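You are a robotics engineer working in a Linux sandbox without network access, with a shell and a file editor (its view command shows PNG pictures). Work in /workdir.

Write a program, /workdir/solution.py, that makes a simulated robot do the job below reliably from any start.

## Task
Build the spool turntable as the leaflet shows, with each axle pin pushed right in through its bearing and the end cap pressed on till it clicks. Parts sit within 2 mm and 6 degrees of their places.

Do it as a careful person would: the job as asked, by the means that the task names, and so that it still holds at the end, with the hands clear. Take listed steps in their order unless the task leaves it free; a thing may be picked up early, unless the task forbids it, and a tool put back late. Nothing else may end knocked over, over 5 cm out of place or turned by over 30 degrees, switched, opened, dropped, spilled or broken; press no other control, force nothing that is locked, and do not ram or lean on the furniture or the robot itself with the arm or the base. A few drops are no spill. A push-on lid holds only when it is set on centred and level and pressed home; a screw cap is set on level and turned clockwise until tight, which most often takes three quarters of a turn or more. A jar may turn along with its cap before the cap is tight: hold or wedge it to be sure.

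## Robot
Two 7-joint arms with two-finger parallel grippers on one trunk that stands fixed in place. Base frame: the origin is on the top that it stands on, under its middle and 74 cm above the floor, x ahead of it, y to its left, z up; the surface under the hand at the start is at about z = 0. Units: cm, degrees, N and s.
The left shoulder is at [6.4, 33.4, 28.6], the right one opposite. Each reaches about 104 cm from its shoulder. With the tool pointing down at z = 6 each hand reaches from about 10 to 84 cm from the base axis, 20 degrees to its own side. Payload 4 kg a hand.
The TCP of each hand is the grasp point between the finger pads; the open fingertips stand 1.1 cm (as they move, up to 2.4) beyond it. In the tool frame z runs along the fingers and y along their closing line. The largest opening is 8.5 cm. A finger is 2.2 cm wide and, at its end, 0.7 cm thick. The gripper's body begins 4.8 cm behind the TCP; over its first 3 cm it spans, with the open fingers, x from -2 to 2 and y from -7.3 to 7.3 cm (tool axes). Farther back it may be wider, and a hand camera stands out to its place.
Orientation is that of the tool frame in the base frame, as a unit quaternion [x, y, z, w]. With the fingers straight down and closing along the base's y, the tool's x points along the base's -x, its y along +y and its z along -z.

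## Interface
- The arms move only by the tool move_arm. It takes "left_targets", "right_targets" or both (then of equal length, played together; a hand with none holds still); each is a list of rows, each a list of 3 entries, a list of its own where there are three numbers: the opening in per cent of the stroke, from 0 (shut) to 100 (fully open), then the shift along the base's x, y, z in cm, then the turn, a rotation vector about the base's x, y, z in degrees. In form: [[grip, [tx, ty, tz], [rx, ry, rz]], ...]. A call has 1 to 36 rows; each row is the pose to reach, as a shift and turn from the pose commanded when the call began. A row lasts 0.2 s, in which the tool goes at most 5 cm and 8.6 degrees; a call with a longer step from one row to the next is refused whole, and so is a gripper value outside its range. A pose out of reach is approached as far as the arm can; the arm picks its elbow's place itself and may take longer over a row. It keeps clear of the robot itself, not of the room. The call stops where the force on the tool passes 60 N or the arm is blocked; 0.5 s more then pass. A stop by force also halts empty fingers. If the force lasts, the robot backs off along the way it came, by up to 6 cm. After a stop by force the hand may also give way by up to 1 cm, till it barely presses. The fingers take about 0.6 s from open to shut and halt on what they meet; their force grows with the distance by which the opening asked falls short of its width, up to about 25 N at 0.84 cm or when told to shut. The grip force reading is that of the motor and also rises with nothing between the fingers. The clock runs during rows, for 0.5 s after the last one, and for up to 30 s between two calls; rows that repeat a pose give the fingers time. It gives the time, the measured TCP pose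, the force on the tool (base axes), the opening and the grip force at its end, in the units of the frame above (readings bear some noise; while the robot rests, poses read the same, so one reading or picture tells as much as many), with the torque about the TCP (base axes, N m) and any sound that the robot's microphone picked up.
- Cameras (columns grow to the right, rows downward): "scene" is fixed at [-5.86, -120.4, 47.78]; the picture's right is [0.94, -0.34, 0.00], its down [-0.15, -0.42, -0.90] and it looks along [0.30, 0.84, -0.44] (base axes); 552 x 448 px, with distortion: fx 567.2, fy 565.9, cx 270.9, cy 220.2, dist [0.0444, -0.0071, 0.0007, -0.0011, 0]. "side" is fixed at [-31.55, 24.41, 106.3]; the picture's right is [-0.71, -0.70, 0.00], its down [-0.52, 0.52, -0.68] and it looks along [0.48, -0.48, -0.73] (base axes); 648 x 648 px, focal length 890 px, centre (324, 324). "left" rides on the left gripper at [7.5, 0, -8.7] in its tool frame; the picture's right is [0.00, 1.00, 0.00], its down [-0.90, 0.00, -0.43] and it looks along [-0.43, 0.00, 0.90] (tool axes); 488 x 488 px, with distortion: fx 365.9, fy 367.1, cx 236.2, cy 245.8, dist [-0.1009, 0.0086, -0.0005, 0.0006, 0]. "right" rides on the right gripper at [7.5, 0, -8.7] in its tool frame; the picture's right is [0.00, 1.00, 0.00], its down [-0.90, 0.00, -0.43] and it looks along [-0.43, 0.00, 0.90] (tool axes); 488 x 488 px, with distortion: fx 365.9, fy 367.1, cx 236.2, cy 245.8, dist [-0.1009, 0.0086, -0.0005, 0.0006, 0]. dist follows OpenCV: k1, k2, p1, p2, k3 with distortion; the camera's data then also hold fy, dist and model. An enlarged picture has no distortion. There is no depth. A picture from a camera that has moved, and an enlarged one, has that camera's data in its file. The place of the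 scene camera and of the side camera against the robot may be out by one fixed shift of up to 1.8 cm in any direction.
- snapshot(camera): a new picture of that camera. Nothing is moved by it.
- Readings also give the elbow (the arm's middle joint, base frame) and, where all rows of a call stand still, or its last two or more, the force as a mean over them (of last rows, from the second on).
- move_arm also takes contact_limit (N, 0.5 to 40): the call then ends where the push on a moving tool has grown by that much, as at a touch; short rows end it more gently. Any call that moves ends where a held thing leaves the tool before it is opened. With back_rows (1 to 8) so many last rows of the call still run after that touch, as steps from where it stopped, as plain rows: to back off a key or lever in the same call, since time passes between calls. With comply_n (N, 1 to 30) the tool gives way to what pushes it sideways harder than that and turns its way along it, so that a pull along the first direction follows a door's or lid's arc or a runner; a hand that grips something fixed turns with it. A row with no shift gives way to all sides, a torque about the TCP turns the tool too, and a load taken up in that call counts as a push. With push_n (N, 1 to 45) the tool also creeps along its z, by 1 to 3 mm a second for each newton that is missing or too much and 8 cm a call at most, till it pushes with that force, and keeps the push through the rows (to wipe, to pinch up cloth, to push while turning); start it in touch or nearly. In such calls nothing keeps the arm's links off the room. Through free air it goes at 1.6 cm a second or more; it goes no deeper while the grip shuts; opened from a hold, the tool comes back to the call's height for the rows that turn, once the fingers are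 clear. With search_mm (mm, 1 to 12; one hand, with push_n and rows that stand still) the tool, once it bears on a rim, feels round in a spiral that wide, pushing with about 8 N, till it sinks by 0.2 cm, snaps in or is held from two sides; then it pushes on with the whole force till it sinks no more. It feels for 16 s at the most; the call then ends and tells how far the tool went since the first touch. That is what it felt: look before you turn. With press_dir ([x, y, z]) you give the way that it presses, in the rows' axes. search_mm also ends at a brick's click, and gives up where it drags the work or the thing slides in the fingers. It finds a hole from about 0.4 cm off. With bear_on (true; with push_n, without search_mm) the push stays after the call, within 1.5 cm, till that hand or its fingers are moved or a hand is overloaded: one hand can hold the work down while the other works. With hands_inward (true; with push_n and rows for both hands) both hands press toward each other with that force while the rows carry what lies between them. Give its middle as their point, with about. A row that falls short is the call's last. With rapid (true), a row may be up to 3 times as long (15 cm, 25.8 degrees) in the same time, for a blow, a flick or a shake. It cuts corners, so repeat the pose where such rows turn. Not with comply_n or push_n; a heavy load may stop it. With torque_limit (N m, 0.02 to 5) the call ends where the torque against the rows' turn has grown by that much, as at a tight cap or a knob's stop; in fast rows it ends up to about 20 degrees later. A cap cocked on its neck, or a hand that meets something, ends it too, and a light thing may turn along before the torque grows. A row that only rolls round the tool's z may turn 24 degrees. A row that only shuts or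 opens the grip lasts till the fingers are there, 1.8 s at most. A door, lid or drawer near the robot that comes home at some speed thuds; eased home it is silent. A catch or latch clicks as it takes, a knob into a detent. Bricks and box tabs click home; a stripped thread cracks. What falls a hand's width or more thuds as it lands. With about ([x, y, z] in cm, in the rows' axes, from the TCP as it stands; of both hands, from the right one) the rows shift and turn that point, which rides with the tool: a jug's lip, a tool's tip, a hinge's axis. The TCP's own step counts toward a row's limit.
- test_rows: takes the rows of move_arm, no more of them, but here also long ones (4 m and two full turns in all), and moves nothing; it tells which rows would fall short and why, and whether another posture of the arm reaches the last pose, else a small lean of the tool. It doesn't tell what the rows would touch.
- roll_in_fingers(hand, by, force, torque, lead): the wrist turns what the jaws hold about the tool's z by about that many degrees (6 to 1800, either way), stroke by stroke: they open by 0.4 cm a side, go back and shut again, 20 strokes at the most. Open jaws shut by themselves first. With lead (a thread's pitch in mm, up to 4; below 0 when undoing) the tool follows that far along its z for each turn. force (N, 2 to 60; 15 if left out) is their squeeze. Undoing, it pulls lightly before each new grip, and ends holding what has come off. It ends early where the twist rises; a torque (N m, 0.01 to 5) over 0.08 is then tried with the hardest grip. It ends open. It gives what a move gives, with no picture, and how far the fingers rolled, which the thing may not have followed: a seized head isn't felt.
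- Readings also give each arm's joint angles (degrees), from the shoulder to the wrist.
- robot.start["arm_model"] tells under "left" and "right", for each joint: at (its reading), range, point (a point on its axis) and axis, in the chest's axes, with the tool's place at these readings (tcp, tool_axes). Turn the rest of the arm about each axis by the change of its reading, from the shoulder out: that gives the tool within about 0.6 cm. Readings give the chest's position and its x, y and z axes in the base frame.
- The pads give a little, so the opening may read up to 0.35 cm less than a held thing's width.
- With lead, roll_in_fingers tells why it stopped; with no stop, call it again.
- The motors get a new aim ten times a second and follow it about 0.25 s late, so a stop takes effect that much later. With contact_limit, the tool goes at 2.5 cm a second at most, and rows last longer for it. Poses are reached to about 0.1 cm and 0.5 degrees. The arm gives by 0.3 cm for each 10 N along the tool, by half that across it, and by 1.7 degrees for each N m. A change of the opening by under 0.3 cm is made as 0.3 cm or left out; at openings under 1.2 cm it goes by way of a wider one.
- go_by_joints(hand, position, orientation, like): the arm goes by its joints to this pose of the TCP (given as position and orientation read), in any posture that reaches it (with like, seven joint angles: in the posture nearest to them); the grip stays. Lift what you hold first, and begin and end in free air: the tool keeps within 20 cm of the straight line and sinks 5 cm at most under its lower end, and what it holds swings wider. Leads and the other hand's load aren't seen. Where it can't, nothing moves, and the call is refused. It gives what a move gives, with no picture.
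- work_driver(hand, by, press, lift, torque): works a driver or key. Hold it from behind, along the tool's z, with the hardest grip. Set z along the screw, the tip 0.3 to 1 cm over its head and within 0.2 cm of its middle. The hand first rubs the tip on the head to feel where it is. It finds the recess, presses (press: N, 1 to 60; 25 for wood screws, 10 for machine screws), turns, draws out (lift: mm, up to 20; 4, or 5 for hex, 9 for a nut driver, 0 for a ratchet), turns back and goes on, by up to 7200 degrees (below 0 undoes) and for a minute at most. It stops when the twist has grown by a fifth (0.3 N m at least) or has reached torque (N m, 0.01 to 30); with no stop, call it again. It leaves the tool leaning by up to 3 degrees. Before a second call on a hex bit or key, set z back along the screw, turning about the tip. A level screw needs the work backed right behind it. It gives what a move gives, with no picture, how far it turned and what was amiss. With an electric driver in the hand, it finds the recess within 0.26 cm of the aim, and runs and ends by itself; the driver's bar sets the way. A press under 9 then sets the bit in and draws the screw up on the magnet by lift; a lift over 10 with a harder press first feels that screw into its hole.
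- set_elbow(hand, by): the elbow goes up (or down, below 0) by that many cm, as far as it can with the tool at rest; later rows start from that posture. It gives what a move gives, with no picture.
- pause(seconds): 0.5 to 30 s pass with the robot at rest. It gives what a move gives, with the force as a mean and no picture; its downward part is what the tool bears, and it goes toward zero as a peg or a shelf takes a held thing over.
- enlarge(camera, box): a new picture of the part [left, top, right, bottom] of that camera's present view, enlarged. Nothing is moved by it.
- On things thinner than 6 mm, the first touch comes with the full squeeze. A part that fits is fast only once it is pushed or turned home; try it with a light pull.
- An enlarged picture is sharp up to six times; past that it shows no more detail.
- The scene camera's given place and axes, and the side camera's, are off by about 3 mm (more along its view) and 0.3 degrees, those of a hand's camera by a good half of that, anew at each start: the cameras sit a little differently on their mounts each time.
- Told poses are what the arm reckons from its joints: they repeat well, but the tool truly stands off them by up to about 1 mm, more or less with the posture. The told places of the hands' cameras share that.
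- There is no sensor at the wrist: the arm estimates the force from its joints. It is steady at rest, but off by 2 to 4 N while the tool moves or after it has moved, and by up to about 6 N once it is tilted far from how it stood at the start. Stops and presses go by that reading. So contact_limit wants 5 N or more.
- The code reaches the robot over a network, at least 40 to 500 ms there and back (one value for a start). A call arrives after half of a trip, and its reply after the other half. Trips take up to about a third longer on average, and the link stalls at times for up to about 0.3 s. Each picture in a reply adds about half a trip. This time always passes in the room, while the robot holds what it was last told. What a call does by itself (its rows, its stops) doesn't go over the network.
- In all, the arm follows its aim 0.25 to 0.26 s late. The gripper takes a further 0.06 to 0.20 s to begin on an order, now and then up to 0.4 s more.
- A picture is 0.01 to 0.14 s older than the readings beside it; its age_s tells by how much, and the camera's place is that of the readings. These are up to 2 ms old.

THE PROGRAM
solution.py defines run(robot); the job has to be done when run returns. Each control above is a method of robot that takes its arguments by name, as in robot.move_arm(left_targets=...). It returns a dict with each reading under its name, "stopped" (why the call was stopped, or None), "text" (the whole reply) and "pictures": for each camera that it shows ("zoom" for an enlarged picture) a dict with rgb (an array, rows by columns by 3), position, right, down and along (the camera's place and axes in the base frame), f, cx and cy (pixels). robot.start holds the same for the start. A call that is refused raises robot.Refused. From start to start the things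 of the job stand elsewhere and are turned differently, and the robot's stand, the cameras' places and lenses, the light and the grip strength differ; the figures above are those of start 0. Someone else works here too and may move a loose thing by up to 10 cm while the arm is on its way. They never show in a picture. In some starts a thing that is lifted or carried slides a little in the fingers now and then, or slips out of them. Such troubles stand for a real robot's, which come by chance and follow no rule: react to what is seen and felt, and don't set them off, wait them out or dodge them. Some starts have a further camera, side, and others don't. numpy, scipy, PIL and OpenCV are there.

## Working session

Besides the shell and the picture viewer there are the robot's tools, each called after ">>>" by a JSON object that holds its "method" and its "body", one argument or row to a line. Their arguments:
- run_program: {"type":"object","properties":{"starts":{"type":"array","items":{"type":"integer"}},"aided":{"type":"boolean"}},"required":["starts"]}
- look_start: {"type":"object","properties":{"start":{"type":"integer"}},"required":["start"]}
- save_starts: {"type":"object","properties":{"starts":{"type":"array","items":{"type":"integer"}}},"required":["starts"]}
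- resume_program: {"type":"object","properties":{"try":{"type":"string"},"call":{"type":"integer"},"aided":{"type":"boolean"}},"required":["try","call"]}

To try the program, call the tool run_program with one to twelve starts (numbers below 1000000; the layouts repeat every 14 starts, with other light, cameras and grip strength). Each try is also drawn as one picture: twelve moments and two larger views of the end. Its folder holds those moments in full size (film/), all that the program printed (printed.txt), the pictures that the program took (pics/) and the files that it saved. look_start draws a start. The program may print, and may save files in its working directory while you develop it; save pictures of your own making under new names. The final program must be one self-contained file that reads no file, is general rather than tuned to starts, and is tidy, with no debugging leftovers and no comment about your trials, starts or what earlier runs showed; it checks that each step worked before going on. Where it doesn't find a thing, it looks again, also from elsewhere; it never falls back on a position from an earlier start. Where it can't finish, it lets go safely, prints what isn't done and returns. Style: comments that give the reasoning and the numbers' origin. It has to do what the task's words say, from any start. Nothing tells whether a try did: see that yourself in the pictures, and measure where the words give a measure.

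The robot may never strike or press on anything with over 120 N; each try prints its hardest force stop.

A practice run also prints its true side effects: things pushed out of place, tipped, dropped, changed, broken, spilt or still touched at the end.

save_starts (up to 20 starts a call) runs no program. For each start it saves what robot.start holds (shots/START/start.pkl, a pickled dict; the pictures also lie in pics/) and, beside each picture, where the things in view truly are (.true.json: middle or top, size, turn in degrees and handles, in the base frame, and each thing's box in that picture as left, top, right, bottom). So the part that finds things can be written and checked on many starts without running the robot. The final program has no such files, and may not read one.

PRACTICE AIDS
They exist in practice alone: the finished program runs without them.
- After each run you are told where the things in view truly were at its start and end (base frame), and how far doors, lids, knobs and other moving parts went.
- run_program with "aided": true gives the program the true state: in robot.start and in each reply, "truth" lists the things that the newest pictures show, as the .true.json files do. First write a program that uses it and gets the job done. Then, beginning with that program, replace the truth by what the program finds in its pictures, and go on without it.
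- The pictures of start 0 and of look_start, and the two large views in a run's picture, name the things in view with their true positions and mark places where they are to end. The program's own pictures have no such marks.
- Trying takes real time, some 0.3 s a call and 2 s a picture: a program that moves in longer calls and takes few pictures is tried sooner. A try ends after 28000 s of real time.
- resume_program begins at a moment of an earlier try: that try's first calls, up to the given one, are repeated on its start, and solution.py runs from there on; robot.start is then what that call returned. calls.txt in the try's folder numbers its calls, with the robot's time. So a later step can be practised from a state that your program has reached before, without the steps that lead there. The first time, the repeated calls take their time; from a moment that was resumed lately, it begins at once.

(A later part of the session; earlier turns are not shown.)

```bash
cd /workdir && ls -la && wc -l src/*.py
```

```text
total 276
drwxr-xr-x 10 agent agent  4096 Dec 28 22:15 .
drwxr-xr-x 22 root  root   4096 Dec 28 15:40 ..
drwxr-xr-x  2 agent agent  4096 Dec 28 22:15 __pycache__
-rwxr-xr-x  1 agent agent    53 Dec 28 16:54 build.sh
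-rwxr-xr-x  1 agent agent   147 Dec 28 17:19 dev.sh
-rw-r--r--  1 agent agent  2324 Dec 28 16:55 dims.py
-rw-r--r--  1 agent agent   463 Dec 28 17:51 ed.py
drwxr-xr-x  2 agent agent  4096 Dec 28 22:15 exp
-rwxr-xr-x  1 agent agent   295 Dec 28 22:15 lg
-rw-r--r--  1 agent agent 86491 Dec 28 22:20 lib.py
-rw-r--r--  1 agent agent   993 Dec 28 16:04 mont.py
drwxr-xr-x  2 agent agent  4096 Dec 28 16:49 pics
-rw-r--r--  1 agent agent  1611 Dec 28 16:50 plotlay.py
-rwxr-xr-x  1 agent agent    87 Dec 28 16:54 py
drwxr-xr-x 42 agent agent  4096 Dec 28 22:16 runs
-rw-r--r--  1 agent agent   835 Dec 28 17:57 rv.py
drwxr-xr-x 16 agent agent  4096 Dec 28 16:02 shots
-rw-r--r--  1 agent agent   517 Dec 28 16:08 show.py
-rw-r--r--  1 agent agent 93677 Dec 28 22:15 solution.py
drwxr-xr-x  2 agent agent  4096 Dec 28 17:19 src
drwxr-xr-x  3 agent agent  4096 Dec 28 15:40 start0
drwxr-xr-x  2 agent agent  4096 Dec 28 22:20 t
-rw-r--r--  1 agent agent   541 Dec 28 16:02 truths.py
-rw-r--r--  1 agent agent  2610 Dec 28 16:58 vt.py
   97 src/1_geo.py
  151 src/2_shapes.py
  172 src/3_vision.py
  115 src/4_map.py
  184 src/5_arm.py
  402 src/6_plan.py
  241 src/7_scene.py
  350 src/8_job.py
   76 src/dev0.py
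   83 src/hooks.py
 1871 total
```

```bash
cd /workdir && cat src/1_geo.py src/2_shapes.py
```

```text
import copy
from functools import lru_cache
from itertools import chain, islice, permutations, product

import cv2
import numpy as np
from scipy import ndimage
from scipy.sparse.csgraph import dijkstra
from scipy.spatial import ConvexHull
from scipy.spatial.transform import Rotation

# ----------------------------------------------------------------------------------------------
# Geometry. Lengths are in cm, angles in degrees, poses are 4 x 4 matrices in the base frame.
# ----------------------------------------------------------------------------------------------

X, Y, Z = np.eye(3)
norm = np.linalg.norm


def unit(v):
    return v / max(norm(v), 1e-9)


def heading(angle):
    """The level direction at that angle from x."""
    return np.array([np.cos(np.radians(angle)), np.sin(np.radians(angle)), 0.0])


def azimuth(v):
    return np.degrees(np.arctan2(v[..., 1], v[..., 0]))


def wrap(angle):
    return (angle + 180.0) % 360.0 - 180.0


def angle_between(a, b):
    return np.degrees(np.arccos(np.clip(unit(a) @ unit(b), -1, 1)))


def turn(axis, angle):
    """Rotation matrix about a unit axis (Rodrigues' formula)."""
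    x, y, z = axis
    k = np.array([[0, -z, y], [z, 0, -x], [-y, x, 0]])
    return np.eye(3) + np.sin(np.radians(angle)) * k + (1 - np.cos(np.radians(angle))) * k @ k


def rotation_vector(rotation):
    return Rotation.from_matrix(rotation).as_rotvec(degrees=True)


def pose(position=(0, 0, 0), rotation=None):
    result = np.eye(4)
    result[:3, 3] = position
    if rotation is not None:
        result[:3, :3] = rotation
    return result


def place_of(frame):
    return frame[:3, 3]


def inverse(frame):
    return pose(-frame[:3, :3].T @ frame[:3, 3], frame[:3, :3].T)


def shifted(frame, shift):
    return pose(place_of(frame) + shift, frame[:3, :3])


def apply(frame, points):
    return np.asarray(points) @ frame[:3, :3].T + frame[:3, 3]


def level_distance(a, b):
    return np.hypot(a[0] - b[0], a[1] - b[1])


def tool_rotation(yaw, pitch=0.0, roll=0.0):
    """Fingers down, the camera looking toward `yaw`. A pitch above 0 points the fingers that way too."""
    return turn(Z, yaw) @ turn(X, roll) @ turn(Y, -pitch) @ np.diag([-1.0, 1.0, -1.0])


def tool_angles(frame):
    """The (yaw, pitch, roll) of tool_rotation that give this pose."""
    yaw, roll, tip = Rotation.from_matrix(frame[:3, :3] @ np.diag([-1.0, 1.0, -1.0])).as_euler('ZXY', degrees=True)
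    return np.array([yaw, -tip, roll])


def straight(start, end, step, turn_step=6.0):
    """Poses from just after start to end, no more than step and turn_step apart."""
    vector = rotation_vector(end[:3, :3] @ start[:3, :3].T)
    shift = place_of(end) - place_of(start)
    count = int(max(norm(shift) / step, norm(vector) / turn_step)) + 1
    return [pose(place_of(start) + shift * k, turn(unit(vector), norm(vector) * k) @ start[:3, :3])
            for k in np.arange(1, count + 1) / count]


# ----------------------------------------------------------------------------------------------
# Shapes of the hand and the parts, as unions of convex solids. The sizes are measured in
# enlarged hand-camera pictures; the bearing is a standard 608 (22 x 7 mm, 8 mm bore).
# ----------------------------------------------------------------------------------------------

class Solid:
    """A convex body or a flat patch. `colour` tells its outline from other edges: the colour lies
    inside the outline, or outside it for a hole. With traced=False it only hides other things."""

    def __init__(self, corners, colour=None, hole=False, traced=True):
        self.corners = np.asarray(corners, float)
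        self.colour, self.hole, self.traced = colour, hole, traced
        flat = np.linalg.svd(self.corners - self.corners.mean(0), compute_uv=False)[2] < 1e-6
        self.faces = None if flat else np.unique(ConvexHull(self.corners).equations.round(5), axis=0)
        self.middle = self.corners.mean(0)
        self.radius = norm(self.corners - self.middle, axis=1).max()

    def distance(self, points):
        """How far each point lies outside the body, or a little less near its edges."""
        return (points @ self.faces[:, :3].T + self.faces[:, 3]).max(1)

    def hides(self, points, eye):
        """For each point, whether the line of sight to it runs through the body."""
        if self.faces is None:
            return np.zeros(len(points), bool)
        normals, offsets = self.faces[:, :3], self.faces[:, 3] + 0.02      # grazing doesn't count
        slope = (points - eye) @ normals.T
        crossing = -(normals @ eye + offsets) / np.where(abs(slope) < 1e-9, 1e-9, slope)
        enters = np.where(slope < 0, crossing, 0).max(1)
        leaves = np.where(slope >= 0, crossing, 1).min(1)
        return enters < np.minimum(leaves, 1)


def rings(*profile, sides=40):
    """Corners of a body of revolution about z, from (radius, height) pairs."""
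    angles = np.arange(sides) * 2 * np.pi / sides
    return np.vstack([np.c_[r * np.cos(angles), r * np.sin(angles), np.full(sides, z)] for r, z in profile])


def box(xs, ys, zs):
    return np.array([[x, y, z] for x in xs for y in ys for z in zs], float)


# Base: the origin lies on the table under the post, and x points to the first fork.
BASE_RADIUS, BASE_TOP, SHOULDER_TOP, POST_TOP = 6.1, 0.37, 2.85, 6.0
FORK_RADIUS, FORK_OUTSIDE, AXLE_HEIGHT = 5.0, 5.96, 1.6


def fork_wall(fork, inner, outer):
    corners = []
    for x, r in ((inner, 0.715), (inner + 0.09, 0.805), (outer - 0.09, 0.805), (outer, 0.715)):
        corners += [(x, r * np.cos(a), AXLE_HEIGHT + r * np.sin(a)) for a in np.linspace(0, np.pi, 13)]
        corners += [(x, -r, BASE_TOP), (x, r, BASE_TOP)]
    return Solid(np.array(corners) @ turn(Z, 120 * fork).T)


def fork_hole(fork, radius):
    circle = rings((0.5, 0), sides=24)[:, [2, 0, 1]] + [radius, 0, AXLE_HEIGHT]
    return Solid(circle @ turn(Z, 120 * fork).T)


BASE_DISC = Solid(rings((BASE_RADIUS, 0.12), (BASE_RADIUS, BASE_TOP), sides=64), 'orange')
FORKS = [fork_wall(k, *wall) for k in range(3) for wall in ((4.05, 4.605), (5.415, FORK_OUTSIDE))]
FORKS += [fork_hole(k, radius) for k in range(3) for radius in (4.05, FORK_OUTSIDE)]
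POST = [Solid(rings((0.59, BASE_TOP), (0.59, SHOULDER_TOP), sides=20), traced=False),
        Solid(rings((0.395, SHOULDER_TOP), (0.395, POST_TOP - 0.1), (0.3, POST_TOP), sides=24))]

# The other parts have their axis along z. The bearing is known by its red seals, as its bare steel
# only mirrors what is around. The pin's origin is under its head, and z points to its tip.
SEAL_RADII = 0.584, 0.95
PIN_HEAD, PIN_SHANK = 1.55, 1.95
PLATTER_RADIUS, HUB_RADIUS, HUB_TOP = 6.8, 2.6, 2.2
CAP_HEIGHT = 1.5
SHAPES = {
    'base': [BASE_DISC] + FORKS + POST,
    'bearing': [Solid(rings((1.05, -0.345), (1.1, -0.295), (1.1, 0.295), (1.05, 0.345)))]
    + [Solid(rings((radius, side * 0.34)), 'red', hole=radius == SEAL_RADII[0])
       for radius in SEAL_RADII for side in (-1, 1)],
    'pin': [Solid(rings((0.7, -PIN_HEAD), (0.808, 0.1 - PIN_HEAD), (0.808, 0), sides=6), 'green'),
            Solid(rings((0.375, 0), (0.375, PIN_SHANK - 0.1), (0.275, PIN_SHANK), sides=24), 'green')],
    'platter': [Solid(rings((PLATTER_RADIUS, 0), (PLATTER_RADIUS, 0.4), sides=64)),
                Solid(rings((HUB_RADIUS, 0.4), (HUB_RADIUS, HUB_TOP)), traced=False),
                Solid(rings((HUB_RADIUS - 0.015, HUB_TOP))), Solid(rings((0.55, HUB_TOP), sides=24))],
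    'cap': [Solid(rings((1.06, -0.75), (1.1, -0.71), (1.1, 0.6), (0.95, 0.75)), 'red')],
}

CAMERA_PLACE = np.array([7.5, 0.0, -8.7])
CAMERA_AXES = np.array([Y, unit(np.array([-0.903, 0, -0.43])), unit(np.array([-0.43, 0, 0.903]))])
OPEN = 8.5


def fingertip(width):
    """How far the fingertips stand beyond the TCP: each pad swings on links 5.7 cm long."""
    return 2.42 - 5.7 + np.sqrt(5.7 ** 2 - (width / 2 - 0.6) ** 2)


def hand_corners(width, margin=0.0):
    """The convex pieces of a hand in its tool frame: a pad, its backing and its links on each side,
    then palm, wrist, cable box, camera and camera housing."""
    tip, pad, m = fingertip(width), width / 2, margin
    links = [(pad + 0.15 - m, tip - 3.75 + m), (pad + 1.3, tip - 3.6 + m), (pad + 3.1 + m, tip - 4.3 + m),
             (6.5 + 0.06 * width + m, -7.0), (6.7, -9.0), (0.6 - m, -8.0)]
    finger = [box((-1.1 - m, 1.1 + m), (pad - m, pad + 0.7 + m), (tip - 3.75, tip + m)),
              box((-0.8 - m, 0.8 + m), (pad + 0.7, pad + 1.3 + m), (tip - 3.75, tip - 0.7 + m)),
              np.array([(side * (m + (1.5 if z > -5 else 2.0)), y, z) for y, z in links for side in (-1, 1)])]
    return finger + [piece * [1, -1, 1] for piece in finger] + [
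        box((-2 - m, 2 + m), (-2.4, 2.4), (-10, -4.7 + m)), rings((3.8, -10), (4.6, -33), sides=12),
        box((-5.4, -3), (-1.7, 1.7), (-11.8, -8.1)), box((6.4, 9.7), (-1.5, 1.5), (-11.4, -8.0)),
        box((3, 7.6), (-4.5, 4.5), (-16, -14))]


def hand_solids(width, margin):
    """The pieces that the hand's own camera can see."""
    return [Solid(corners, traced=False) for corners in hand_corners(width, margin)[:7]]


def surface_points(corners, spacing):
    """Points spread over the surface of a convex body."""
    points = []
    for triangle in corners[ConvexHull(corners).simplices]:
        count = int(norm(triangle - np.roll(triangle, 1, 0), axis=1).max() / spacing) + 1
        a, b = np.triu_indices(count + 1)
        points.append(np.c_[a, b - a, count - b] @ triangle / count)
    points = np.vstack(points)
    return np.vstack([corners, points[np.unique(np.rint(points / spacing), axis=0, return_index=True)[1]]])


@lru_cache(maxsize=None)
def hand_points(width):
    """Close together on the fingers, which work among the parts, and wider apart behind them."""
    spacings = [0.6, 0.8, 1.1] * 2 + [1.0, 2.5, 1.2, 1.2, 1.5]
    return np.vstack([surface_points(*piece) for piece in zip(hand_corners(width), spacings)])


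PART_POINTS = {kind: np.vstack([surface_points(solid.corners, 0.8) for solid in shape if solid.faces is not None])
               for kind, shape in SHAPES.items()}

# The bearing rack is screwed to the table: a plate, three slots for standing bearings and a peg.
RACK_SLOTS, RACK_PEG = (-4.75, -0.75, 3.25), 6.65
RACK = [Solid(box((-9.3, 9.3), (-1.5, 1.5), (0, 0.4)))]
RACK += [Solid(box((x - 0.7, x + 0.7), (-0.9, 0.9), (0.4, 1.1))) for x in RACK_SLOTS]

# The table stands against a wall, which is 60 cm or more ahead of the robot.
WALL = 58.0

# The robot's own trunk: a foot, a plate over it and a pole that leans back. Each arm stands on a column.
TRUNK = [Solid(rings((4.9, 0), (4.9, 5), (3.8, 9), sides=16)), Solid(box((-11, 6.8), (-2.9, 2.9), (9, 11.5))),
         Solid(np.vstack([box((-2.3, 2.3), (-2.3, 2.3), [11]), box((-16, -2), (-5, 5), [75])]))]
COLUMN = Solid(np.vstack([rings((5.0, 0), (5.0, 75), sides=16), box([-5.8], (-2, 2), (0, 12))]))
```

```bash
cd /workdir && cat src/8_job.py src/hooks.py
```

```text
# ----------------------------------------------------------------------------------------------
# The job.
# ----------------------------------------------------------------------------------------------

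EASY = 2.0           # a transfer that costs more is worth an extra step that makes it easier
EXTRA_STEP = 1.0


class Job(Scene):
    def __init__(self, robot):
        super().__init__(robot)
        self.steps = leaflet_steps(self.base)
        self.shunned = []

    def empty(self, seats):
        return [seat for seat in seats if all(part.seat is not seat for part in self.room.parts)]

    # ---- Picking up

    def pick(self, plan):
        arm, part = plan.arm, plan.part
        width = held_width(part.kind, plan.grasp)

        def grasp():
            return part.pose @ inverse(plan.grasp)

        self.shunned.append((arm, grasp()))
        arm.grip = 100 * (width + SPARE) / OPEN
        if not self.travel(arm, backed_off(grasp())):
            raise Setback(f'the {arm.name} hand has no way to the {part.kind}')
        self.locate(arm, part, 0.8)
        arm.go(backed_off(grasp(), 3.0))
        if arm.feel(grasp(), 0.5):
            raise Setback(f'the fingers met something on their way to the {part.kind}')
        self.locate(arm, part, 0.3)
        if norm(place_of(grasp()) - place_of(arm.tool)) > 0.1:
            arm.go(grasp())
        arm.open_to(0)
        if abs(arm.width - width) > 0.3:
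            raise Setback(f'the fingers closed to {arm.width} cm on the {part.kind}')
        arm.load, arm.grasp = part, inverse(arm.tool) @ part.pose
        self.shunned.pop()
        if part.kind == 'pin':
            # It may roll in the fingers once it is off the table. Let that happen before it is carried.
            arm.go(shifted(arm.tool, 0.6 * Z))
            arm.wait(3.0)
        if part is not self.base:
            arm.go(shifted(arm.tool, 2.0 * Z), 0.7)
            self.measure_load(arm)

    # ---- Putting in place

    def misfit(self, part, seat):
        """How far a part is from a seat: along its way out, across that (cm), and in angle."""
        offset, way = place_of(part.pose) - place_of(seat.pose), unit(seat.way_out)
        angle = angle_between(part.pose[:3, 2], seat.pose[:3, 2])
        return offset @ way, norm(np.cross(offset, way)), min(angle, 180 - angle) if part.kind == 'bearing' else angle

    def hover(self, arm, part, seat, grasp):
        """Bring the hand over a seat. Returns the way the part is to lie there, in the seat's frame."""
        for _, frame in islice(clear_placings(self.room, arm, part, seat, grasp), 5):
            entry = shifted(frame @ inverse(grasp), seat.way_out)
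            if self.travel(arm, shifted(entry, max(TRAVEL_HEIGHT - entry[2, 3], 1.5) * Z)):
                return inverse(seat.pose) @ frame
        return None

    def place(self, arm, seat):
        """Put the load in a seat. Returns False if, as it is held, it cannot be brought there."""
        part = arm.load
        spin = self.hover(arm, part, seat, arm.grasp)
        if spin is None:
            return False

        def tool(out):
            """The hand's pose with the part that share of its way out from the seat."""
            # A part that has rolled in the fingers is not rolled back.
            rolled = 0 if is_lengthwise(held) else azimuth(held[1]) - azimuth(arm.grasp[1])
            frame = seat.pose @ spin @ pose(rotation=turn(Z, rolled))
            return shifted(frame @ inverse(arm.grasp), out * seat.way_out)

        def look(reach):
            self.measure_load(arm)
            if seat.holder and part is not self.platter:           # the platter hides the base
                self.locate(arm, self.base, reach)

        held = arm.grasp
        look(0.8)
        arm.go(shifted(tool(1), min(3.0, arm.tool[2, 3] - tool(1)[2, 3]) * Z))
        if arm.feel(tool(1), 0.5):
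            raise Setback(f'the {part.kind} met something above its place')
        for _ in range(3):
            look(0.3)
            error = norm(place_of(tool(1)) - place_of(arm.tool))
            arm.settle(tool(1))
            if error < 0.3:
                break
        # The loose base gives way to a pin, so the pin goes 2 mm further, till its head meets the fork.
        short = arm.feel(tool(-0.1 if part.kind == 'pin' and seat.holder else 0))
        if short > 0.35:
            arm.go(tool(1), 0.5)
            raise Setback(f'the {part.kind} stuck {short:.1f} cm short of its place')
        if seat.holder:
            part.set_seat(seat)
        else:
            part.pose = seat.pose
        self.let_go(arm)
        return True

    def put_down(self, arm):
        """Lay the load on the table, in whatever way the hand can."""
        for place in islice(spare_places(self.room, self.arms, arm.load, place_of(arm.tool)), 12):
            seats = [Seat(arm.load.kind, 'a spare place', frame, Z) for frame in resting_poses(arm.load.kind, place)]
            if self.place(arm, self.handiest(arm, seats)):
                return
        raise Setback(f'there is nowhere to put the {arm.load.kind} down')

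    def handiest(self, arm, seats):
        return min(seats, key=lambda seat: next(clear_placings(self.room, arm, arm.load, seat, arm.grasp), [np.inf])[0])

    def move_base(self, plan):
        arm = plan.arm
        self.pick(plan)
        path = carrying(self.base.pose, plan.seat.pose, 0.8, 5.0) @ inverse(arm.grasp)
        try:
            arm.follow([shifted(arm.tool, BASE_LIFT / 2 * Z), path[0], *path, path[-1]])
        finally:
            # Whatever happened on the way, the base goes down where it is.
            lift = self.base.pose[2, 3]
            arm.command(straight(arm.tool, shifted(arm.tool, -lift * Z), 0.2))
            self.let_go(arm)
            for part in self.room.parts:
                part.checked = False
        self.locate(arm, self.base, 0.8)

    def let_go(self, arm):
        arm.load = None
        arm.open_to(arm.width + 0.6)
        arm.follow(straight(arm.tool, backed_off(arm.tool, 1.5), 0.5)
                   + straight(backed_off(arm.tool, 1.5), backed_off(arm.tool), 1.5))

    # ---- Pressing

    def push_pin_home(self, pin):
        """Pinch the pin's head and the fork's inner wall together: the base is too light to push against."""
        seat = pin.seat
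        span = PIN_HEAD + PIN_SHANK + self.misfit(pin, seat)[0]
        middle = apply(seat.pose, (PIN_SHANK - span / 2) * Z)
        tools = [pose(middle, tool_rotation(azimuth(seat.way_out) + side, pitch)) @ pose((0.5 - fingertip(span)) * Z)
                 for side in (-90, 90) for pitch in range(-30, 31, 10)]
        for arm, tool in islice(easiest(self.room, self.arms, tools, span + 0.8), 5):
            arm.grip = 100 * (span + 0.8) / OPEN
            if not self.travel(arm, backed_off(tool)):
                continue
            before = self.base.pose
            self.locate(arm, self.base, 0.5)
            if arm.feel(self.base.pose @ inverse(before) @ tool, 0.5):
                raise Setback('the fingers met something on their way to a pin')
            arm.open_to(PIN_HEAD + PIN_SHANK - 0.5)
            # With the pin home the jaws span its length.
            width, pin.checked = arm.width, False
            pin.pressed = abs(width - PIN_HEAD - PIN_SHANK) < 0.1
            self.let_go(arm)
            if not pin.pressed:
                raise Setback(f'the fingers closed to {width} cm over a pin and its fork')
            return
        pin.pressed = self.misfit(pin, seat)[0] < 0.12
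        if not pin.pressed:
            raise Setback('no hand can get at a pin to push it home')

    def press_cap(self):
        """Press with the shut fingers, tilted so that one edge of their tips bears on the cap's middle."""
        def tool(yaw, pitch):
            return pose(apply(self.cap.pose, CAP_HEIGHT / 2 * Z), tool_rotation(yaw, pitch)) @ pose(
                [-np.sign(pitch), 0, -fingertip(0)])

        tools = [shifted(tool(yaw, sign * pitch), 0.6 * Z)
                 for yaw in range(0, 360, 15) for pitch in range(8, 49, 8) for sign in (-1, 1)]
        for arm, above in islice(easiest(self.room, self.arms, tools, 0.0, [self.cap]), 5):
            yaw, pitch, _ = tool_angles(above)
            arm.grip = 40.0
            if not self.travel(arm, backed_off(above)):
                continue
            self.inspect(self.cap)
            arm.open_to(0)
            arm.go(shifted(tool(yaw, pitch), 0.6 * Z))
            arm.settle(shifted(tool(yaw, pitch), 0.6 * Z))
            arm.wait(0.5)
            free = arm.force[2]
            # The arm gives 0.4 mm for each newton, so each step adds about 5 N. It would stop at 60 N.
            for _ in range(20):
                reply = arm.command(straight(arm.tool, shifted(arm.tool, -0.2 * Z), 0.1))
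                self.cap.pressed |= 'click' in reply['text']
                if self.cap.pressed or reply['stopped'] or arm.force[2] - free > 50:
                    break
            arm.command(straight(arm.tool, shifted(arm.tool, 3 * Z), 0.5))
            arm.grip = 40.0
            arm.go(backed_off(above))
            self.inspect(self.cap)
            if self.cap.pressed:
                return
        raise Setback('the cap did not click')

    # ---- Deciding

    def loose(self, kind):
        return [part for part in self.room.parts if part.kind == kind and not part.seat]

    def direct_plan(self, seats):
        """The easiest transfer in the best matching of parts with these seats."""
        parts = self.loose(seats[0].kind)
        plans = {(part, seat): plan_transfer(self.room, self.arms, part, seat, self.shunned)
                 for part in parts for seat in seats}
        matching = min(([plans[pair] for pair in zip(order, seats)] for order in permutations(parts, len(seats))),
                       key=lambda chosen: sum(plan.cost if plan else 20 for plan in chosen))
        return min(filter(None, matching), key=lambda plan: plan.cost, default=None)

    def base_plan(self, seats):
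        """A move of the base after which these seats are easier to get at, or None."""
        start, kind = self.base.pose, seats[0].kind
        model = Part(kind, seats[0].pose)
        holds = [inverse(tool) @ model.pose for _, _, tool in grasps(model) if lean_of(tool) < 1][:2]

        def hardships(frame):
            """For each seat, its cost for a part taken straight from above, with the base at that pose."""
            self.base.pose = frame
            costs = [min([5.0] + [next(clear_placings(self.room, arm, model, seat, hold), [5.0])[0]
                                  for arm in self.arms for hold in holds]) for seat in seats]
            self.base.pose = start
            return costs

        now = hardships(start)
        if min(now) < EASY:
            return None
        vacant = self.room.vacant(FORK_OUTSIDE + PIN_HEAD, [part for part in self.room.parts if part.seat] + [self.base])
        shifts = [0 * Z] + [distance * heading(angle) for distance in (4, 8) for angle in range(0, 360, 45)
                            if vacant[cell_of(place_of(start) + distance * heading(angle))]]
        moves = [(norm(shift) / 4 + abs(angle) / 120, pose(place_of(start) + shift, turn(Z, angle) @ start[:3, :3]))
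                 for shift in shifts for angle in (0, 25, -25, 45, -45, 70, -70, 95, -95, 120, -120, 150, -150)]
        best, least = None, sum(now) - EXTRA_STEP
        for effort, frame in sorted(moves, key=lambda move: move[0]):
            cost = effort + sum(hardships(frame)) if effort < least else np.inf
            plan = cost < least and plan_base_move(self.room, self.arms, self.base, frame)
            if plan and cost + plan.cost / 2 < least:
                best, least = plan, cost + plan.cost / 2
        return best

    def staging_plan(self, seats, least):
        """A transfer to a spare place from which a part goes to a seat for less than that in all, or None."""
        best = None
        for part in self.loose(seats[0].kind):
            start = part.pose
            for place in islice(spare_places(self.room, self.arms, part, place_of(self.base.pose)), 5):
                frames = resting_poses(part.kind, place)
                for frame in frames[:12:3] if part.kind == 'pin' else frames:
                    first = plan_transfer(self.room, self.arms, part, Seat(part.kind, 'a spare place', frame, Z), self.shunned)
                    if first and first.cost + EXTRA_STEP < least:
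                        part.pose = frame
                        cost = first.cost + EXTRA_STEP + min(getattr(
                            plan_transfer(self.room, self.arms, part, seat), 'cost', np.inf) for seat in seats)
                        part.pose = start
                        if cost < least:
                            best, least = first, cost
                if least < EXTRA_STEP + EASY:
                    return best
        return best

    def choose(self, seats):
        direct = self.direct_plan(seats)
        if direct and direct.cost < EASY:
            return direct
        post_is_free = self.empty(self.steps[2])
        plan = (post_is_free and self.base_plan(seats)) or self.staging_plan(seats, direct.cost if direct else np.inf) or direct
        if not plan:
            raise Failure(f'no hand can fit {seats[0].name}')
        return plan

    def advance(self):
        """Do the next thing that the leaflet asks. Returns False when nothing is left."""
        for part in self.room.parts:
            if not part.found:
                self.search(part, self.empty(next(filter(self.empty, self.steps), [])))
        seats = next(filter(None, map(self.empty, self.steps)), None)
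        for arm in self.arms:
            if arm.load:
                if not (seats and seats[0].kind == arm.load.kind and self.place(arm, self.handiest(arm, seats))):
                    self.put_down(arm)
                return True
        for part in self.room.parts:
            if part.seat and not part.checked:
                self.inspect(part)
            if part.seat and part.kind == 'pin' and (not part.pressed or self.misfit(part, part.seat)[0] > 0.2):
                self.push_pin_home(part)
                return True
        if seats:
            plan = self.choose(seats)
            if plan.part is self.base:
                self.move_base(plan)
                return True
            if plan.part is self.platter and plan.seat.holder:
                # The base cannot be seen past the platter, so it is measured first, from the same posture.
                plan.arm.grip = 100.0
                if self.hover(plan.arm, plan.part, plan.seat, plan.grasp) is not None:
                    self.locate(plan.arm, self.base, 0.8)
            self.pick(plan)
            if not self.place(plan.arm, plan.seat):
                self.put_down(plan.arm)
        elif not self.cap.pressed:
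            self.press_cap()
        else:
            return False
        return True

    def recover(self):
        """Get the hands out of whatever they were doing, and note what they have lost."""
        for arm in self.arms:
            arm.wait(0.5)
            if arm.has_dropped():
                arm.load.found, arm.load = False, None
            if arm.tool[2, 3] < 11:
                if not arm.load and arm.grip == 0:
                    arm.open_to(arm.width + SPARE)
                arm.command(straight(arm.tool, shifted(arm.tool, 3 * Z) if arm.load else backed_off(arm.tool, 3), 0.7))

    def work(self):
        self.survey()
        for _ in range(25):
            try:
                while self.advance():
                    pass
                return
            except Setback as setback:
                print(f'Trying again: {setback}.')
                self.recover()
        raise Failure('too much went wrong')


def run(robot):
    job = Job(robot)
    try:
        job.work()
        print('The turntable is built.')
    except (Failure, Setback) as reason:
        print(f'Giving up: {reason}.')
    for arm in job.arms:
        try:
            job.park(arm)
        except Setback:
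            pass


# ======== development hooks (never in the final program) ========
import pickle, time, traceback
np.set_printoptions(precision=2, suppress=True, linewidth=200)
NAMES = {'base': 'turntable base', 'bearing': 'ball bearing', 'pin': 'axle pin', 'platter': 'platter', 'cap': 'end cap'}
LOG, REC, STATE = [], [], {'t': 0, 'truth': None, 'n': 0, 'data': None, 'job': None}
def log(*a):
    LOG.append(f"{STATE['n']:4d} {STATE['t']:6.1f} " + ' '.join(str(x) for x in a))
class Spy:
    def __init__(s, robot): s._r = robot; s.start = robot.start; s.Refused = robot.Refused
    def __getattr__(s, name):
        def call(**kw):
            STATE['n'] += 1
            try: r = getattr(s._r, name)(**kw)
            except s.Refused as e:
                log('REFUSED', name, e); raise
            STATE['t'] = r.get('t', STATE['t']); STATE['truth'] = r.get('truth') or STATE['truth']
            if name == 'enlarge': STATE['data'] = r['pictures']['zoom']
            keys = ('t:', 'left_', 'right_', 'chest', 'right joints allow', 'left joints allow', 'truth')
            extra = ' | '.join(l for l in r['text'].split('\n') if l and not l.startswith(keys))
            if name == 'move_arm':
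                h = 'left' if 'left_targets' in kw else 'right'
                T = pose(r[h + '_position'], Rotation.from_quat(r[h + '_orientation']).as_matrix())
                log('    mv', h[0], len(kw[h + '_targets']), 'feel' if 'contact_limit' in kw else '', place_of(T), tool_angles(T).round().astype(int), 'F', np.array(r[h + '_contact_force']), 'w', r[h + '_width'], 'q', np.round(r[h + '_joint angles']).astype(int), r['stopped'] or '', extra[:300])
            elif name == 'test_rows':
                if 'in reach' not in extra: log('    test', extra[:300])
            elif name != 'enlarge' and ('sound' in extra.lower() or 'hear' in extra.lower()): log('   ', name, extra[:200])
            return r
        return call
def truth_error(kind, frame):
    c = apply(frame, {'base': 3.0, 'platter': 1.1, 'pin': 0.2}.get(kind, 0) * Z)
    ts = [t for t in STATE['truth'] or [] if t['name'] == NAMES[kind]]
    if not ts: return ''
    t = min(ts, key=lambda t: norm(c - t['centre']))
    return f"err {c - t['centre']} T {t['centre']} y{t['yaw']:.0f} t{t['tilt']}"
_sight = Scene.sight
def sight(self, arm, part, guesses, spread, reach, axes=np.eye(3), shape=None):
    t0 = time.process_time(); f = _sight(self, arm, part, guesses, spread, reach, axes, shape)
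    import sys; who = sys._getframe(1).f_code.co_name
    near = min(guesses, key=lambda g: norm(g - f.pose))
    log(f"  see#{len(REC)} {who} {arm.name[0]} {part.kind} s={f.support:.2f} L={f.length:.0f} d={place_of(f.pose) - place_of(near)} a={norm(rotation_vector(f.pose[:3,:3] @ near[:3,:3].T)):.1f} z={f.pose[2,3]:.2f}", truth_error(part.kind, f.pose), f"{time.process_time() - t0:.1f}s")
    record(arm, who=who, kind=part.kind, guesses=guesses, spread=spread, reach=reach, axes=axes, result=f.pose, support=f.support,
           parts=[(p.kind, p.pose) for p in self.room.parts if p.found and p is not part], rack=self.room.rack[0][1] if self.room.rack else None)
    return f
Scene.sight = sight
def record(arm, **kw):
    d = dict(STATE['data']); d['rgb'] = cv2.imencode('.jpg', d['rgb'], [1, 97, cv2.IMWRITE_JPEG_SAMPLING_FACTOR, cv2.IMWRITE_JPEG_SAMPLING_FACTOR_444])[1]
    REC.append(dict(kw, data=d, tool=arm.tool, width=arm.width, mount=arm.mount, arm=arm.name, truth=STATE['truth'], n=STATE['n'], tint=arm.table_blueness))
_look = Arm.look
def look(self, points=None, border=0.5):
    p = _look(self, points, border)
    if points is None: log(f'  wide#{len(REC)}', self.name[0]); record(self, who='wide', kind=None)
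    return p
Arm.look = look
def traced(cls, name, describe=lambda *a: '', after=None):
    inner = getattr(cls, name)
    def outer(self, *a, **k):
        log(name.upper(), describe(self, *a))
        try: r = inner(self, *a, **k)
        except Setback as e:
            log('!!', name, e); raise
        if after: log('  ->', after(self, *a))
        return r
    setattr(cls, name, outer)
traced(Job, 'pick', lambda s, p: f"{p.part.kind} {p.arm.name} -> {p.seat.name} cost {p.cost:.1f} at {place_of(p.part.pose)} {tool_angles(p.part.pose @ inverse(p.grasp)).round()}")
traced(Job, 'place', lambda s, a, seat: seat.name)
traced(Job, 'inspect', lambda s, p: p.kind, lambda s, p: f"misfit {p.seat.name} {np.array(s.misfit(p, p.seat))}")
for n in ('push_pin_home', 'press_cap', 'recover', 'put_down', 'move_base'): traced(Job, n)
traced(Scene, 'search', lambda s, p, seats: p.kind)
traced(Scene, 'identify', lambda s, p, place: f'{p.kind} {place}')
traced(Scene, 'survey', after=lambda s: f"mounts {[(len(a.mounts), (a.mount - CAMERA_PLACE).round(2).tolist(), round(float(a.table_blueness), 2)) for a in s.arms]}")
_init = Job.__init__
def init(self, robot): _init(self, robot); STATE['job'] = self
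Job.__init__ = init
_run = run
def run(robot):
    try: _run(Spy(robot))
    except Exception: print(traceback.format_exc()[-900:])
    finally:
        print('calls', STATE['n'], 't', STATE['t'], 'pics', len(REC), 'cpu', round(time.process_time()))
        open('log.txt', 'w').write('\n'.join(LOG) + '\n')
        pickle.dump(dict(rec=REC, heights=STATE['job'].room.heights), open('rec.pkl', 'wb'))
```

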